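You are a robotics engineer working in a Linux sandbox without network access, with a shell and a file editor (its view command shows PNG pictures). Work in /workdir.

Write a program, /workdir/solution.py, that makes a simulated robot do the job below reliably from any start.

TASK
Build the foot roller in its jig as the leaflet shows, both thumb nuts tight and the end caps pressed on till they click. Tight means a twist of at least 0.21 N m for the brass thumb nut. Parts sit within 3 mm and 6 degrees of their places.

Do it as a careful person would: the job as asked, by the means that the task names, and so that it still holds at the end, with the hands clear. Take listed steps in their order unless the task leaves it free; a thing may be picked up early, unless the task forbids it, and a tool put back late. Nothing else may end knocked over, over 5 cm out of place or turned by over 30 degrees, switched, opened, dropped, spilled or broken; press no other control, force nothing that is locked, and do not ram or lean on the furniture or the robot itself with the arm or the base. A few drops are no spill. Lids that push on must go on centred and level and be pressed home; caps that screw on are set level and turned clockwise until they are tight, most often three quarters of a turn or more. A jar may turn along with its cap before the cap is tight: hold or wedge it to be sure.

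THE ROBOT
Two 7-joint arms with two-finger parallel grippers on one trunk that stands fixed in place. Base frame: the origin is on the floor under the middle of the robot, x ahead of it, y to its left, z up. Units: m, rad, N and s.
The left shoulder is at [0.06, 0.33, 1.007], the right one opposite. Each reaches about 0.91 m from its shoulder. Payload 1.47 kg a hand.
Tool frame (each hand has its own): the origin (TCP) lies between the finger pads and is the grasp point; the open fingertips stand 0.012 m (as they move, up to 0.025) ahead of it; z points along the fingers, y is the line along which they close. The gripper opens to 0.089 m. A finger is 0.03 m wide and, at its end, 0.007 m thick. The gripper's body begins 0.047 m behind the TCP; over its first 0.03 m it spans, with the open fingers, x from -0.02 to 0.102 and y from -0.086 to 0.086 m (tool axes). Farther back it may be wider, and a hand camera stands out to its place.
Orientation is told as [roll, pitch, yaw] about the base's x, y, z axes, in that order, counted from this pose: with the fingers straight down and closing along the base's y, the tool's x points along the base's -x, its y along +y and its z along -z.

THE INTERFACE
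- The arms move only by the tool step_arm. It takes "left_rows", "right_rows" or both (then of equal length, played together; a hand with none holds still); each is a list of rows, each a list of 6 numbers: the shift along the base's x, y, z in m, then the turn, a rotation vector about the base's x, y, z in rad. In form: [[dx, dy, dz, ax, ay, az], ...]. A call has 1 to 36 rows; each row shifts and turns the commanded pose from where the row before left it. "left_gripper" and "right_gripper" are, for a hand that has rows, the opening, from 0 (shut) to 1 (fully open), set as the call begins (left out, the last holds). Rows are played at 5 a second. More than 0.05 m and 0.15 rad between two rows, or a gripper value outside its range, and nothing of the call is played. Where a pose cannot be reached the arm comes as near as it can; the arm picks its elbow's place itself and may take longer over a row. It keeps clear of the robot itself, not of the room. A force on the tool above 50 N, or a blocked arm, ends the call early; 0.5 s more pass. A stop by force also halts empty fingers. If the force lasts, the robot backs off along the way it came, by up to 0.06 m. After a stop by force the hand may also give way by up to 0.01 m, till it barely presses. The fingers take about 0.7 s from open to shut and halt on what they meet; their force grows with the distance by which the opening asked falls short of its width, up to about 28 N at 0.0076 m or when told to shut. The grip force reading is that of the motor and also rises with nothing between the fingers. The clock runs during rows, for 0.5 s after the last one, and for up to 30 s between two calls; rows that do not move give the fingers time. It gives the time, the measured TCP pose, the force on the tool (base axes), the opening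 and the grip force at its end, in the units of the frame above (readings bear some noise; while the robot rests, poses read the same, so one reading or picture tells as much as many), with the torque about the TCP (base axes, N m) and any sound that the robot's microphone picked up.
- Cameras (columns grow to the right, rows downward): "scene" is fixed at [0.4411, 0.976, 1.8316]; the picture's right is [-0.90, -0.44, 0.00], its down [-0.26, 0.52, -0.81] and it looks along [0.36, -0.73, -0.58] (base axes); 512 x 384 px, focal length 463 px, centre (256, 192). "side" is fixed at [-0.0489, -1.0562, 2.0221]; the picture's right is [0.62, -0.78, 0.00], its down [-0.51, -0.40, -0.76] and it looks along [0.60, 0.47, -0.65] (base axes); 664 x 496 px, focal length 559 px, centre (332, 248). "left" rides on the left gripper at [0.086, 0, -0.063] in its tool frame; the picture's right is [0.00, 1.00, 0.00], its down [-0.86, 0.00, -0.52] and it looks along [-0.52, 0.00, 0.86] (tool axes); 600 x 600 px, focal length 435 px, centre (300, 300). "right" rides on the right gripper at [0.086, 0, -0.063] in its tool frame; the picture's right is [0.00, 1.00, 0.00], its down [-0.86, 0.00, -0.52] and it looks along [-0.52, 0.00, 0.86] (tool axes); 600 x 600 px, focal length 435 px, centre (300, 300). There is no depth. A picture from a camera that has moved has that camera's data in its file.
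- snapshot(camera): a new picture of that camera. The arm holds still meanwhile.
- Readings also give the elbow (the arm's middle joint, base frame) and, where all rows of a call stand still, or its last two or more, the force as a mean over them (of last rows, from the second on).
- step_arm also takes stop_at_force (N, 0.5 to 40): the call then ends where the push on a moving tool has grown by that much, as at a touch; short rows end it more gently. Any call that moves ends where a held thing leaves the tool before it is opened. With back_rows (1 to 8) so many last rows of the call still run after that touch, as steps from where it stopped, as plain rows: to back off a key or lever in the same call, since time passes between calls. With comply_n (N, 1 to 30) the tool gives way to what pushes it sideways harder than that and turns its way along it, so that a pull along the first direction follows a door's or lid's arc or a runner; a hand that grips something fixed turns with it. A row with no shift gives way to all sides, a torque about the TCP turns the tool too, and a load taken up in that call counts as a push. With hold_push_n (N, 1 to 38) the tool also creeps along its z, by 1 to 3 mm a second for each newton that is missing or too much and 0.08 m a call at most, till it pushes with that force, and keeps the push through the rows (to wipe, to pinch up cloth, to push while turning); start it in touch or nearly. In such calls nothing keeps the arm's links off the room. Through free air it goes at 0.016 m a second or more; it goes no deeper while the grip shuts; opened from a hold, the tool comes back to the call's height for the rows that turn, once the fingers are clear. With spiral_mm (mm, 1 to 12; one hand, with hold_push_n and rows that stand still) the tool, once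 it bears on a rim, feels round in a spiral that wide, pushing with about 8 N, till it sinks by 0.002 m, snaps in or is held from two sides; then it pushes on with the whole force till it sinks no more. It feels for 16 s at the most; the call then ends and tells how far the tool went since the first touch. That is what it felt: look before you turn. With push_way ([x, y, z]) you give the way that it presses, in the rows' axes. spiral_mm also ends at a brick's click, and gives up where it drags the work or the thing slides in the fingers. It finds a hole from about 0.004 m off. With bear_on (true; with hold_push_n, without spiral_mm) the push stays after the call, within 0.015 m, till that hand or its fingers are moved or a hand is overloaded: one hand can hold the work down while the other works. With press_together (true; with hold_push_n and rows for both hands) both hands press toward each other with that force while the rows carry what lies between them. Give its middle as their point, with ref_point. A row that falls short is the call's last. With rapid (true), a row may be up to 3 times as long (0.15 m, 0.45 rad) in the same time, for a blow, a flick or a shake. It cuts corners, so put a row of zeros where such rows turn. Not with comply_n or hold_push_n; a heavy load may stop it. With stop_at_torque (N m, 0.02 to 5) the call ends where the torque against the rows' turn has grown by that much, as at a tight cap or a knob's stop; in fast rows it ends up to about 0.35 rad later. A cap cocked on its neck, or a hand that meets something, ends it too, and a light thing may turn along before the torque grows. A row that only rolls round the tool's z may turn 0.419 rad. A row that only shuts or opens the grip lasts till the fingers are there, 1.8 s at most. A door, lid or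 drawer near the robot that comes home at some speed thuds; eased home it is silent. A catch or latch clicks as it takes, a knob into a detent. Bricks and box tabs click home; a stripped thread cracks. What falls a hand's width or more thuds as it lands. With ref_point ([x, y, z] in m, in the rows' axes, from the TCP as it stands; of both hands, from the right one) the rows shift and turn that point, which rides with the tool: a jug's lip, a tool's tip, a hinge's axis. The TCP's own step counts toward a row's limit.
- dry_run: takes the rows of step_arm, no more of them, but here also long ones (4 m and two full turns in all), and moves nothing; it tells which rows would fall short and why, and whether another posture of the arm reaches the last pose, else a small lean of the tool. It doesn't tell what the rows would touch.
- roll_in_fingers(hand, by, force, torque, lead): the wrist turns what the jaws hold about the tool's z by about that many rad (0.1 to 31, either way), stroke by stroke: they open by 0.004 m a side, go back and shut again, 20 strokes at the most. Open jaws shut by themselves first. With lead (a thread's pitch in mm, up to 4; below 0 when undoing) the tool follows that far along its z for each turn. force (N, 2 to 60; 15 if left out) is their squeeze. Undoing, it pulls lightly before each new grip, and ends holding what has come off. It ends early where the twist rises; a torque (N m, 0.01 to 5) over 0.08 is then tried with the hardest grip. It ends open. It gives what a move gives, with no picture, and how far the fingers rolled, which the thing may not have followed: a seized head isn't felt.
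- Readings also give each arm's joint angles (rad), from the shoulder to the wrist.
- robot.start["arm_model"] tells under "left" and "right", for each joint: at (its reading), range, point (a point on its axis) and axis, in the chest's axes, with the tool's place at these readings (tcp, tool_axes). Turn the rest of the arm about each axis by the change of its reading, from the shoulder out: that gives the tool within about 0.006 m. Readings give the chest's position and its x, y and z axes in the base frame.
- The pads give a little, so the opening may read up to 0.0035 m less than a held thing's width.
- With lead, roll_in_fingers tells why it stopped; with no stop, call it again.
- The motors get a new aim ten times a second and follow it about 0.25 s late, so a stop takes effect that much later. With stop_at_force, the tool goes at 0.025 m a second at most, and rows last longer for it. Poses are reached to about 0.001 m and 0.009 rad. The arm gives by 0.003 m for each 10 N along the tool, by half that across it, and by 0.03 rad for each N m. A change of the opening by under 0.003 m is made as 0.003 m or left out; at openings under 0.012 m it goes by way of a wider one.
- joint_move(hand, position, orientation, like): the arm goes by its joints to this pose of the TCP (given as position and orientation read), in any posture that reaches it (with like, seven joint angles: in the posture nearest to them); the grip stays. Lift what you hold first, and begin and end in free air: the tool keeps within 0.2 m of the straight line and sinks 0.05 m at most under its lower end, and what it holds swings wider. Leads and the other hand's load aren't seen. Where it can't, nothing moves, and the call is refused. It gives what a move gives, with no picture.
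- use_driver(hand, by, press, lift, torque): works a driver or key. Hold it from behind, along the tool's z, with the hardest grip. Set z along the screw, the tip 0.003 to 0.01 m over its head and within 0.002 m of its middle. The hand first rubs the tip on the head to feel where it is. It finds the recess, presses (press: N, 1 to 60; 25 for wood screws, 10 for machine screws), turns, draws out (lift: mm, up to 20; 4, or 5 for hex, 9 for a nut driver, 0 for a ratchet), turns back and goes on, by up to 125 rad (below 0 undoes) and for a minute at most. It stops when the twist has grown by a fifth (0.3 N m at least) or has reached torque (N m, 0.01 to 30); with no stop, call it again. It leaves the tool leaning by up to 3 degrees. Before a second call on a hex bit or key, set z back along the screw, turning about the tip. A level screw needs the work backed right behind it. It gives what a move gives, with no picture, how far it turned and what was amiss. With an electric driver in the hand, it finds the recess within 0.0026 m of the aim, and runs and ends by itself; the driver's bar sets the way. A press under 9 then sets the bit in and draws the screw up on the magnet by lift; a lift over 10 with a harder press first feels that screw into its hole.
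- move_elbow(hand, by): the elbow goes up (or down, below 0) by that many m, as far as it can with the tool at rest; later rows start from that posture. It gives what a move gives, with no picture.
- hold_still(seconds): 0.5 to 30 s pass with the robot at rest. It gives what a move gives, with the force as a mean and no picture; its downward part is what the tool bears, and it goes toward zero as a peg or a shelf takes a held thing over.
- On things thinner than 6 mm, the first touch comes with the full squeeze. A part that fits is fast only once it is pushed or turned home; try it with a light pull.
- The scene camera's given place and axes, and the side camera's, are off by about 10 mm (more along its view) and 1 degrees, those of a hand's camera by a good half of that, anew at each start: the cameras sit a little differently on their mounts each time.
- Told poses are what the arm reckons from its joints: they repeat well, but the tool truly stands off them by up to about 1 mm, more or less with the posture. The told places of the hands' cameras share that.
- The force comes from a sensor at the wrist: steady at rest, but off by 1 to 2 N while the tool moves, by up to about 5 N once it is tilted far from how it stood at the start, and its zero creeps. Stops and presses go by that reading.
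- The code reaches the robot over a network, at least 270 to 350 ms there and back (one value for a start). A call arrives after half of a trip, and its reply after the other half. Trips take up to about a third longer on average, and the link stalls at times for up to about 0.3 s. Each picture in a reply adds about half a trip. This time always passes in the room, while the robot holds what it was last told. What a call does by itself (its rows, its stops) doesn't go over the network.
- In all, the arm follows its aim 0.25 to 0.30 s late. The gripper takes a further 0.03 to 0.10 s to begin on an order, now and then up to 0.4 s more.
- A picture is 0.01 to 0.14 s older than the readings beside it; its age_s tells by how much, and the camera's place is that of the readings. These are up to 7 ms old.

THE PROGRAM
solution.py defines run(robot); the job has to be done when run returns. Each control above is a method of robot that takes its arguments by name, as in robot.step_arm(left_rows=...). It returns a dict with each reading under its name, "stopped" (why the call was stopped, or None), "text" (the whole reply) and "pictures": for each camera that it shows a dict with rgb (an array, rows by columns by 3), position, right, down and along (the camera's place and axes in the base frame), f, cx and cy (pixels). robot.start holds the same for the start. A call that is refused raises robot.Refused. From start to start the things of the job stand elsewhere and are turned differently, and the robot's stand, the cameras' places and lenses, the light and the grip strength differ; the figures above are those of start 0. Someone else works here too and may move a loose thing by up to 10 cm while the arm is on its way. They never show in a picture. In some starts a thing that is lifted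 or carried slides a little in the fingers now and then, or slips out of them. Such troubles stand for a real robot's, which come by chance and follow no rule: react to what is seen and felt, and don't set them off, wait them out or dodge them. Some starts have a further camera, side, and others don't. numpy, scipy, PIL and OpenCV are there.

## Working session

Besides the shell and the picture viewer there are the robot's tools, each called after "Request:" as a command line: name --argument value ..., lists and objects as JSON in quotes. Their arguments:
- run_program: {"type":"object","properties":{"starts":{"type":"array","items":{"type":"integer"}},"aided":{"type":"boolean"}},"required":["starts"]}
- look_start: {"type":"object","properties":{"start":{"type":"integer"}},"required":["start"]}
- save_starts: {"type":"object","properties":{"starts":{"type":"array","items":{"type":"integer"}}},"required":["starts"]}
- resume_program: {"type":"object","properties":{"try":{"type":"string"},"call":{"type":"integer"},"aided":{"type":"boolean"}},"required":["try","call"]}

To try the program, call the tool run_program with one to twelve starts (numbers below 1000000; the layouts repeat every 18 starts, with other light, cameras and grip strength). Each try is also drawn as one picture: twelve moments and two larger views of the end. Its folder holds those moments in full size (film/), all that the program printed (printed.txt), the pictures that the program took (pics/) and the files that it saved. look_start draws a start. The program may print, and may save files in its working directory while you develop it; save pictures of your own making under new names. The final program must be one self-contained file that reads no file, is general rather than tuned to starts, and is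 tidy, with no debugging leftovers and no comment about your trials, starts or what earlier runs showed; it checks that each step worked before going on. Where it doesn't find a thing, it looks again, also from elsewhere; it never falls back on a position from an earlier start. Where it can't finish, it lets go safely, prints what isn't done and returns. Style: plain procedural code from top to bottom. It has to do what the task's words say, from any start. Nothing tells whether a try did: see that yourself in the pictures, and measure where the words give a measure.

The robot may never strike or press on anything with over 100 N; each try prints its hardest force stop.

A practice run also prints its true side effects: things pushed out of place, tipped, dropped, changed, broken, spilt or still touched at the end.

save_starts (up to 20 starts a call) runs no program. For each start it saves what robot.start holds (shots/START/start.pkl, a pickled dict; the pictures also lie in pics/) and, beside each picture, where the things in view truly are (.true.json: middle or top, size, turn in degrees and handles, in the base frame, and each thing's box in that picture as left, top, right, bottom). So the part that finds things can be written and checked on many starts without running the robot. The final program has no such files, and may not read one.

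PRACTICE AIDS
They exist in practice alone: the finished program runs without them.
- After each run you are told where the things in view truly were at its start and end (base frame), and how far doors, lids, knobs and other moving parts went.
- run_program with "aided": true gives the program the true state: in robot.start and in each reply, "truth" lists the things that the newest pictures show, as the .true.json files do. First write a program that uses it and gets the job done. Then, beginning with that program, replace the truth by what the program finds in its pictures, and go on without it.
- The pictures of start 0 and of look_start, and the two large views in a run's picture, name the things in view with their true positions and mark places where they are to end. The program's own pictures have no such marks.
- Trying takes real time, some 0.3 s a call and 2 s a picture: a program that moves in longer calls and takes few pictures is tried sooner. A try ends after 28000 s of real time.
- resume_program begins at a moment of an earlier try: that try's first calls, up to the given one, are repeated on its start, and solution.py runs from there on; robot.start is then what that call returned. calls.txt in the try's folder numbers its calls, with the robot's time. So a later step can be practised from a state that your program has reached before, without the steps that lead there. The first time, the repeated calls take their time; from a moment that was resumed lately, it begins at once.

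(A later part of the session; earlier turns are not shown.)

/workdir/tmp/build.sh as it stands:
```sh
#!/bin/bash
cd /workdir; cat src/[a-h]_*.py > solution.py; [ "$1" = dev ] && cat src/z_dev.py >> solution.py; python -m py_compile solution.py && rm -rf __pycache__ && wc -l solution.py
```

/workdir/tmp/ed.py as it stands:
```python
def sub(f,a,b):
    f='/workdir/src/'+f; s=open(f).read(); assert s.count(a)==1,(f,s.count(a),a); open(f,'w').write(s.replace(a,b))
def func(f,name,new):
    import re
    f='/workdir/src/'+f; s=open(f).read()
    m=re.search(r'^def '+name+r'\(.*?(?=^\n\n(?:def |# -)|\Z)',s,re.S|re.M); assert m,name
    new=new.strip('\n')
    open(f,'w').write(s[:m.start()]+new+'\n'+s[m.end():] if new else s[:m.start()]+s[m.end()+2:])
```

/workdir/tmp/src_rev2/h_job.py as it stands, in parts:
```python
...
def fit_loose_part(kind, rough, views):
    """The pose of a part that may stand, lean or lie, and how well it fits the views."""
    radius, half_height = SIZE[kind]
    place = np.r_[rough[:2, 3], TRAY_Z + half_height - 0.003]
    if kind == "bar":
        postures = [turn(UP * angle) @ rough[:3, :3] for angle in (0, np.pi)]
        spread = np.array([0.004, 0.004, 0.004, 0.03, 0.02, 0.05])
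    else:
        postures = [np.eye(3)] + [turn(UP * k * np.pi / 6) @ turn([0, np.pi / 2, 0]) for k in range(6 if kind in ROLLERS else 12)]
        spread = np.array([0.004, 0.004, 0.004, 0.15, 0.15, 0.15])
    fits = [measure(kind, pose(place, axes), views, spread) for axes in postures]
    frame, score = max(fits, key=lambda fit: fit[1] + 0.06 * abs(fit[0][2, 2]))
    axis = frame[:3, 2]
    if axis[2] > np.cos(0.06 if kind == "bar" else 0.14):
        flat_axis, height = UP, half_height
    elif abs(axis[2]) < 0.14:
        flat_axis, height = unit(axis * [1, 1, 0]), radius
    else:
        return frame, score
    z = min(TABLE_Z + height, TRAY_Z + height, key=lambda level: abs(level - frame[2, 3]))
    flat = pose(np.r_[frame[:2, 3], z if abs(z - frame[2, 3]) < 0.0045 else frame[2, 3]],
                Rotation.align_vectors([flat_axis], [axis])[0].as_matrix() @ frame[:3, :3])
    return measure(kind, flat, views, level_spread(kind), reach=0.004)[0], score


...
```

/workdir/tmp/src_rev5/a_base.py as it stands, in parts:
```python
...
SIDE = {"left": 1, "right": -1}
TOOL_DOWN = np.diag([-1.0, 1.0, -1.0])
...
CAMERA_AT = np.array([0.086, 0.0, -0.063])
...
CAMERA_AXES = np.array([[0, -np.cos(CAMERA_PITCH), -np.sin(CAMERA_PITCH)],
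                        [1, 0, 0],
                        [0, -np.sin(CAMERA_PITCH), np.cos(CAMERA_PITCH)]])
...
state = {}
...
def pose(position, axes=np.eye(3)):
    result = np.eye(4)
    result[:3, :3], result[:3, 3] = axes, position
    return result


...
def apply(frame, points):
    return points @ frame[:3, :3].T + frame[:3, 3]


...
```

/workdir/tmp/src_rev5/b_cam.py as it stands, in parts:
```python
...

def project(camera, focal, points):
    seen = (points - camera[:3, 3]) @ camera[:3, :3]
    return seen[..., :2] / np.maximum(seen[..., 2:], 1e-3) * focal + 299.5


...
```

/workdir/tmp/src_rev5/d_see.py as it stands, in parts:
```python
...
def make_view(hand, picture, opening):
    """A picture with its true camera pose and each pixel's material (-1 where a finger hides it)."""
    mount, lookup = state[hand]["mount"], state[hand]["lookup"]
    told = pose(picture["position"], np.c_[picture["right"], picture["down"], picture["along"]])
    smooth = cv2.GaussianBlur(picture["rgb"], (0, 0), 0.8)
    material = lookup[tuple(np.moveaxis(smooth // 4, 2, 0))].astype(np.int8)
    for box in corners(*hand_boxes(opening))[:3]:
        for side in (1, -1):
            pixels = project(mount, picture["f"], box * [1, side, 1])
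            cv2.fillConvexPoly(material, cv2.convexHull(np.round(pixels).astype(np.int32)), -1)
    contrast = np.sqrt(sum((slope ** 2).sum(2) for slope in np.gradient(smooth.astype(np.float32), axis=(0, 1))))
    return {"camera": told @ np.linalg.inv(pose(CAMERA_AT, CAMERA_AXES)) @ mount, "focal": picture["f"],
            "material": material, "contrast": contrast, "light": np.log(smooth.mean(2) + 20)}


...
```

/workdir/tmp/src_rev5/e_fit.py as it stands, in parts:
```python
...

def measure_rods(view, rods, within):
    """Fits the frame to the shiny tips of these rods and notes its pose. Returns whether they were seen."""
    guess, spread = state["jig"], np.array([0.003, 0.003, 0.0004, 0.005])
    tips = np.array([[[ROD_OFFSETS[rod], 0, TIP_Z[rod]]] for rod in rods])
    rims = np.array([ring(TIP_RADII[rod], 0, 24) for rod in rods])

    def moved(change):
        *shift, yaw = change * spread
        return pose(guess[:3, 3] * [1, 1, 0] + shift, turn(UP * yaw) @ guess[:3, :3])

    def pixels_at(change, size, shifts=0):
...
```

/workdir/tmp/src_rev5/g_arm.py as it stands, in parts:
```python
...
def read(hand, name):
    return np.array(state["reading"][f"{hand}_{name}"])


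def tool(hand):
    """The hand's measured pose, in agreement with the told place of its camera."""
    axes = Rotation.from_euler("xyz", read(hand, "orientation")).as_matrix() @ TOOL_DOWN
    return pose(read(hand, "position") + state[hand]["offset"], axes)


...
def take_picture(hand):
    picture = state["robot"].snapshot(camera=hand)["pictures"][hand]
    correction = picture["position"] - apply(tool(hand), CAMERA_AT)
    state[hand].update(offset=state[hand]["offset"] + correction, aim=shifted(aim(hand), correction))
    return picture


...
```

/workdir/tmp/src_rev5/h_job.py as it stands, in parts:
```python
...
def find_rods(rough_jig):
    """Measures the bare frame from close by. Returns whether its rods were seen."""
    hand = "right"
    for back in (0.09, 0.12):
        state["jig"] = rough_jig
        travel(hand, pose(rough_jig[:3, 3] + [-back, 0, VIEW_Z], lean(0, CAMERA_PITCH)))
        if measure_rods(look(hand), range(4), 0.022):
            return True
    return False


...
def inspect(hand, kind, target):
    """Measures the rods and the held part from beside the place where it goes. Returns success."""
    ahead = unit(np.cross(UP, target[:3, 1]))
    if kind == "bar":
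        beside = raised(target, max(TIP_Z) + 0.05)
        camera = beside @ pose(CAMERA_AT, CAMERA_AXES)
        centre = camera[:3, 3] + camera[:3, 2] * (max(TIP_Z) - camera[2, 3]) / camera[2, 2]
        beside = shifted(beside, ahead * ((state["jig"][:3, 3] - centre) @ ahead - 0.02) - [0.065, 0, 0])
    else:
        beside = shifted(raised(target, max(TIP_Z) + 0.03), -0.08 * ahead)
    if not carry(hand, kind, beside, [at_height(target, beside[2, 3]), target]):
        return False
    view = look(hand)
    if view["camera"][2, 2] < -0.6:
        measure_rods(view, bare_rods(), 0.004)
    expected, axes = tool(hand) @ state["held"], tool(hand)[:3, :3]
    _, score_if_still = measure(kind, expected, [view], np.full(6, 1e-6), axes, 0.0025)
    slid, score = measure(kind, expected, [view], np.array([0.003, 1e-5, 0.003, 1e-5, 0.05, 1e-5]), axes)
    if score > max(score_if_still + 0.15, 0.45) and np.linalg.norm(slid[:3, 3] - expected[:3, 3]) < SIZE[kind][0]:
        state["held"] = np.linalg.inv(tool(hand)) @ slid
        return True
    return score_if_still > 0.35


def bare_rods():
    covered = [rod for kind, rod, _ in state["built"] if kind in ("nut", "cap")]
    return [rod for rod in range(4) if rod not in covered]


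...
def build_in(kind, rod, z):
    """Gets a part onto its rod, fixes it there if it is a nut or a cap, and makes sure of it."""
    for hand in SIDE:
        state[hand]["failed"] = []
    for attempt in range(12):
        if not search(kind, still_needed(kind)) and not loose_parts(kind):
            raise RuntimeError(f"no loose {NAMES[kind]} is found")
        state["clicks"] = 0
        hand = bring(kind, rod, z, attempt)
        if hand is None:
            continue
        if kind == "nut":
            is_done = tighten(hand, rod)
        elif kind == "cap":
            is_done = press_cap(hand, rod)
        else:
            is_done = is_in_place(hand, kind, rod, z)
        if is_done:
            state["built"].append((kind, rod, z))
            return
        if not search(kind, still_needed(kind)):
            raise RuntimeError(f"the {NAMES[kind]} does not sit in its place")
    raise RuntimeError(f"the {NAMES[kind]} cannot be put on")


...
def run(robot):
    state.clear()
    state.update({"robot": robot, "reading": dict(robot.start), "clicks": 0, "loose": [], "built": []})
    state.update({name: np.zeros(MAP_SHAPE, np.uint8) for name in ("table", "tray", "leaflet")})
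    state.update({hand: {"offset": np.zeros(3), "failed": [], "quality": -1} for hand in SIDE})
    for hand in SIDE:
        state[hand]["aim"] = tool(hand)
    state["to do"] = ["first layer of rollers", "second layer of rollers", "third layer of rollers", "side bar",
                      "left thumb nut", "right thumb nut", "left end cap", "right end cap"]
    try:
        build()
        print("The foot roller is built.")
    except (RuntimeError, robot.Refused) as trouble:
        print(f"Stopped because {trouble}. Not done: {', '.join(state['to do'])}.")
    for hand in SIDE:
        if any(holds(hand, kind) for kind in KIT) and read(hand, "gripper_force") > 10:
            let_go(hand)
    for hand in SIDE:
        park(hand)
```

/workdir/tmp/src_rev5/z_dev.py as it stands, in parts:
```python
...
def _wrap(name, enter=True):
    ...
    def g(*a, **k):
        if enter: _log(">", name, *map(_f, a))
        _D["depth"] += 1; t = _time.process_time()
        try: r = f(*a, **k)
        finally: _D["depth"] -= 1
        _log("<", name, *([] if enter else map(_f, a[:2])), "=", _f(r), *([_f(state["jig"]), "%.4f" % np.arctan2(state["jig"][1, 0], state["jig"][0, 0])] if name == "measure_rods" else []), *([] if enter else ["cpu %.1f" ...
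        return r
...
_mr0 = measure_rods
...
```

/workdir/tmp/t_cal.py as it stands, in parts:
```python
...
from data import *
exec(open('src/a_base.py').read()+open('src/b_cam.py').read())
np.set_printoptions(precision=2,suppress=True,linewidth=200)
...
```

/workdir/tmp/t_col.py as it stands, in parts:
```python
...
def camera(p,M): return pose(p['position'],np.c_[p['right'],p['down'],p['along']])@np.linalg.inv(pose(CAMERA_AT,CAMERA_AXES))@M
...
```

```bash
cd /workdir && grep -n "offset\"\]\|take_picture\|TIP_Z\|BAR_TOP_Z\|SHOULDER_Z" src/[a-h]*.py | cut -c1-170; for r in 020_start100 020_start101 020_start106 020_start80 020_start82 020_start86; do grep -A12 "> press_cap" runs/$r/log.txt | grep -E "press_cap|STOP|< fly" | cut -c1-150; done | head -40
```

```text
src/a_base.py:26:TABLE_Z, TRAY_Z, PLATE_Z, BASE_Z, SHOULDER_Z, BAR_TOP_Z = 0.740, 0.749, 0.750, 0.768, 0.885, 0.901
src/a_base.py:29:TIP_Z = (0.9135, 0.911, 0.911, 0.9135)
src/d_see.py:109:            for x, tip in zip(ROD_OFFSETS, TIP_Z) for radius, top in ((0.0045, SHOULDER_Z), (0.003, tip))]
src/e_fit.py:99:    tips = np.array([[[ROD_OFFSETS[rod], 0, TIP_Z[rod]]] for rod in rods])
src/g_arm.py:12:    return pose(read(hand, "position") + state[hand]["offset"], axes)
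src/g_arm.py:28:def take_picture(hand):
src/g_arm.py:31:    state[hand].update(offset=state[hand]["offset"] + correction, aim=shifted(aim(hand), correction))
src/g_arm.py:36:    return make_view(hand, take_picture(hand), read(hand, "width"))
src/g_arm.py:117:    position = (target[:3, 3] - state[hand]["offset"]).tolist()
src/h_job.py:10:        pictures.append(take_picture(hand))
src/h_job.py:208:        beside = raised(target, max(TIP_Z) + 0.05)
src/h_job.py:210:        centre = camera[:3, 3] + camera[:3, 2] * (max(TIP_Z) - camera[2, 3]) / camera[2, 2]
src/h_job.py:213:        beside = shifted(raised(target, max(TIP_Z) + 0.03), -0.08 * ahead)
src/h_job.py:239:    over_tip = shifted(target, UP * (max(TIP_Z) + 0.01 - (RELEASE_Z[kind] - SIZE[kind][1])))
src/h_job.py:348:    axis = seat("nut", rod, BAR_TOP_Z + 0.002)[:3, 3]
1423.5   > press_cap right 1
1432.3     < fly right P(0.6805 0.0213 0.9560|z 0.45 0.26 -0.85|x 0.74 0.42 0.52) = True cpu 0.0
1434.9     . #688 r step_ 14  0.6807 0.0212 0.9485 e(0.2 -0.1 12.5) F [0.2, -0.2, 0.4] Tz 0.02 w 0.0 22.6 STOP in row 9 (right hand): force
1500.2   > press_cap right 2
1507.3     < fly right P(0.6808 -0.0254 0.9558|z 0.47 0.23 -0.85|x 0.77 0.38 0.52) = True cpu 0.0
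1510.0     . #732 r step_ 14  0.6810 -0.0255 0.9485 e(0.2 -0.1 12.7) F [0.8, -0.1, 0.3] Tz 0.02 w 0.0 22.1 STOP in row 9 (right hand): force
1343.8   > press_cap right 1
1349.5     < fly right P(0.6791 -0.1779 0.9557|z 0.51 0.12 -0.85|x 0.83 0.20 0.52) = True cpu 0.0
1352.0     . #717 r step_ 14  0.6792 -0.1778 0.9473 e(0.1 0.1 11.7) F [-0.2, 0.6, 1.4] Tz -0.07 w 0.0 22.1 STOP in row 9 (right hand): force
1408.4   > press_cap right 2
1414.6     < fly right P(0.6791 -0.2236 0.9558|z 0.52 0.09 -0.85|x 0.84 0.14 0.52) = True cpu 0.0
1417.2     . #757 r step_ 14  0.6789 -0.2234 0.9474 e(-0.1 0.2 11.6) F [-0.2, 0.9, 1.3] Tz -0.09 w 0.0 22.1 STOP in row 9 (right hand): force
1428.0   > press_cap right 1
1433.8     < fly right P(0.6285 -0.1284 0.9558|z 0.49 0.17 -0.85|x 0.80 0.28 0.52) = True cpu 0.0
1436.6     . #692 r step_ 14  0.6289 -0.1285 0.9471 e(0.5 -0.0 11.3) F [-0.8, 0.0, 0.6] Tz 0.02 w 0.0 21.9 STOP in row 10 (right hand): force
1495.7   > press_cap right 2
1502.7     < fly right P(0.6284 -0.1741 0.9559|z 0.50 0.14 -0.85|x 0.82 0.23 0.52) = True cpu 0.0
1505.5     . #729 r step_ 14  0.6285 -0.1735 0.9474 e(0.0 0.6 11.5) F [-0.8, -0.2, 0.5] Tz 0.04 w 0.0 22.1 STOP in row 10 (right hand): force
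1531.8   > press_cap right 1
1538.1     < fly right P(0.7293 -0.0793 0.9562|z 0.49 0.18 -0.85|x 0.80 0.30 0.52) = True cpu 0.0
1540.9     . #752 r step_ 14  0.7292 -0.0796 0.9485 e(-0.2 -0.3 12.3) F [-0.8, 0.2, -0.9] Tz -0.03 w 0.0 18.0 STOP in row 9 (right hand): force
1608.3   > press_cap right 2
1614.5     < fly right P(0.7292 -0.1250 0.9559|z 0.50 0.15 -0.85|x 0.82 0.25 0.52) = True cpu 0.0
1617.2     . #797 r step_ 14  0.7293 -0.1252 0.9483 e(0.1 -0.1 12.5) F [-0.9, 0.5, -0.5] Tz -0.05 w 0.0 17.4 STOP in row 9 (right hand): force
1451.2   > press_cap right 1
1460.2     < fly right P(0.6784 0.0226 0.9563|z 0.45 0.26 -0.85|x 0.74 0.42 0.52) = True cpu 0.0
1463.2     . #689 r step_ 14  0.6786 0.0229 0.9468 e(0.2 0.3 10.6) F [-0.3, 0.1, 1.0] Tz 0.0 w 0.0 22.4 STOP in row 10 (right hand): force
1536.4   > press_cap right 2
1544.1     < fly right P(0.6794 -0.0243 0.9558|z 0.47 0.23 -0.85|x 0.76 0.38 0.52) = True cpu 0.0
1546.9     . #737 r step_ 14  0.6796 -0.0246 0.9471 e(0.3 -0.3 11.2) F [-0.4, 0.5, 0.5] Tz -0.04 w 0.0 21.9 STOP in row 10 (right hand): force
1369.3   > press_cap right 1
1376.9     < fly right P(0.5787 -0.0778 0.9565|z 0.47 0.23 -0.85|x 0.77 0.37 0.52) = True cpu 0.0
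1379.6     . #657 r step_ 14  0.5788 -0.0779 0.9484 e(0.0 -0.0 11.9) F [-0.8, 1.2, 0.2] Tz -0.12 w 0.0 22.1 STOP in row 9 (right hand): force
1444.3   > press_cap right 2
1450.4     < fly right P(0.5788 -0.1232 0.9558|z 0.49 0.19 -0.85|x 0.79 0.32 0.52) = True cpu 0.0
1453.0     . #701 r step_ 14  0.5786 -0.1232 0.9483 e(-0.2 -0.0 12.5) F [-1.1, 1.3, 0.1] Tz -0.13 w 0.0 22.7 STOP in row 9 (right hand): force
```

```bash
cd /workdir/tmp && cat ed.py && cat > e6.py <<'E'
from ed import *
sub('a_base.py','TIP_Z = (0.9135, 0.911, 0.911, 0.9135)','TIP_Z = (0.913, 0.9105, 0.9105, 0.913)')
sub('b_cam.py','''def project(camera''','''def told_camera(picture):
    return pose(picture["position"], np.c_[picture["right"], picture["down"], picture["along"]])


def project(camera''')
sub('d_see.py','''    told = pose(picture["position"], np.c_[picture["right"], picture["down"], picture["along"]])
''','')
sub('d_see.py','told @ np.linalg.inv(pose(CAMERA_AT, CAMERA_AXES)) @ mount','told_camera(picture) @ state[hand]["tool from camera"] @ mount')
sub('g_arm.py','''    """The hand's measured pose, in agreement with the told place of its camera."""
    axes = Rotation.from_euler("xyz", read(hand, "orientation")).as_matrix() @ TOOL_DOWN
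    return pose(read(hand, "position") + state[hand]["offset"], axes)
''','''    """The hand's measured pose."""
    return pose(read(hand, "position"), Rotation.from_euler("xyz", read(hand, "orientation")).as_matrix() @ TOOL_DOWN)
''')
func('g_arm.py','take_picture','''def take_picture(hand):
    return state["robot"].snapshot(camera=hand)["pictures"][hand]
''')
sub('g_arm.py','(target[:3, 3] - state[hand]["offset"]).tolist()','target[:3, 3].tolist()')
sub('e_fit.py','''    guess, spread = state["jig"], np.array''','''    spread = np.array''')
sub('e_fit.py','def measure_rods(view, rods, within):','def measure_rods(view, rods, guess, within):')
sub('h_job.py','''        state["jig"] = rough_jig
''','')
sub('h_job.py','''range(4), 0.022):
''','''range(4), rough_jig, 0.022):
            state["bare jig"] = state["jig"]
''')
sub('h_job.py','bare_rods(), 0.004)','bare_rods(), state["bare jig"], 0.004)')
sub('h_job.py','BAR_TOP_Z + 0.002','BAR_TOP_Z + 0.0015')
sub('h_job.py','''    state.update({hand: {"offset": np.zeros(3), "failed": [], "quality": -1} for hand in SIDE})
    for hand in SIDE:
        state[hand]["aim"] = tool(hand)
''','''    for hand in SIDE:
        tcp = apply(np.linalg.inv(told_camera(robot.start["pictures"][hand])), read(hand, "position"))
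        state[hand] = {"aim": tool(hand), "tool from camera": pose(tcp, CAMERA_AXES.T), "failed": [], "quality": -1}
''')
sub('z_dev.py','''def measure_rods(view, rods, within):
    j = state["jig"]; r = _mr0(view, rods, within);''','''def measure_rods(view, rods, j, within):
    r = _mr0(view, rods, j, within);''')
sub('z_dev.py','if name == "measure_rods" else','if name == "measure_rods" and "jig" in state else')
E
python e6.py && cd .. && tmp/build.sh dev && diff -r tmp/src_rev5 src | grep -c '^[<>]'; awk 'length>120' src/[a-h]*.py; python tmp/t27.py 020 2>/dev/null | head -30 | cut -c1-220
```

```text
def sub(f,a,b):
    f='/workdir/src/'+f; s=open(f).read(); assert s.count(a)==1,(f,s.count(a),a); open(f,'w').write(s.replace(a,b))
def func(f,name,new):
    import re
    f='/workdir/src/'+f; s=open(f).read()
    m=re.search(r'^def '+name+r'\(.*?(?=^\n\n(?:def |# -)|\Z)',s,re.S|re.M); assert m,name
    new=new.strip('\n')
    open(f,'w').write(s[:m.start()]+new+'\n'+s[m.end():] if new else s[:m.start()]+s[m.end()+2:])
1441 solution.py
43
020_start100 0.2884 grip 28 zero -0.02>-0.01 n 10 last [0.06 0.21 0.3  0.2  0.37]
020_start100 0.2922 grip 28 zero 0.03>0.03 n 9 last [0.12 0.21 0.27 0.26 0.34]
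020_start101 0.3322 grip 28 zero -0.02>-0.06 n 23 last [0.18 0.3  0.33 0.31 0.35]
020_start101 0.2725 grip 28 zero -0.05>-0.08 n 42 last [-0.1  -0.08  0.04  0.08  0.26]
020_start106 0.3053 grip 28 zero 0.00>-0.02 n 11 last [0.1  0.17 0.17 0.34 0.42]
020_start106 0.3016 grip 28 zero 0.00>0.01 n 18 last [0.03 0.15 0.23 0.32 0.34]
020_start107 0.233 grip 28 zero -0.01>0.05 n 19 last [-0.05  0.07  0.16  0.28  0.26]
020_start107 0.2934 grip 28 zero 0.02>0.05 n 22 last [-0.02  0.12  0.24  0.27  0.37]
020_start107 0.2635 grip 28 zero 0.02>0.04 n 17 last [0.22 0.19 0.24 0.26 0.3 ]
020_start80/ 0.3202 grip 24 zero -0.04>-0.06 n 14 last [0.1  0.23 0.25 0.35 0.37]
020_start80/ 0.3279 grip 24 zero -0.06>-0.05 n 15 last [0.21 0.24 0.31 0.27 0.4 ]
020_start82/ 0.2686 grip 28 zero -0.03>-0.02 n 17 last [0.03 0.05 0.18 0.29 0.33]
020_start82/ 0.3022 grip 28 zero -0.05>-0.04 n 5 last [0.25 0.22 0.26 0.31 0.33]
020_start86/ 0.3349 grip 28 zero 0.00>-0.03 n 5 last [0.23 0.29 0.34 0.3  0.37]
020_start86/ 0.3186 grip 28 zero -0.05>-0.07 n 3 last [0.37 0.29 0.3 ]
020_start87/ 0.3328 grip 28 zero -0.04>-0.06 n 21 last [0.27 0.28 0.29 0.31 0.39]
020_start87/ 0.3254 grip 28 zero -0.03>-0.07 n 25 last [0.26 0.32 0.26 0.37 0.36]
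020_start91/ 0.3078 grip 28 zero -0.04>-0.06 n 21 last [0.11 0.26 0.25 0.32 0.36]
020_start91/ 0.3438 grip 28 zero -0.07>-0.08 n 14 last [0.08 0.14 0.31 0.32 0.4 ]
020_start93/ 0.3546 grip 28 zero 0.00>-0.02 n 13 last [0.07 0.17 0.31 0.31 0.44]
020_start93/ 0.2993 grip 28 zero 0.03>0.02 n 17 last [0.06 0.2  0.24 0.39 0.28]
020_start95/ 0.2538 grip 28 zero -0.00>0.03 n 20 last [-0.    0.14  0.21  0.27  0.28]
020_start95/ 0.3777 grip 28 zero 0.09>0.10 n 3 last [0.38 0.37 0.39]
020_start96/ 0.3204 grip 28 zero 0.07>0.04 n 16 last [0.16 0.24 0.25 0.36 0.36]
020_start96/ 0.2905 grip 28 zero 0.04>0.04 n 5 last [0.23 0.13 0.21 0.3  0.36]
```

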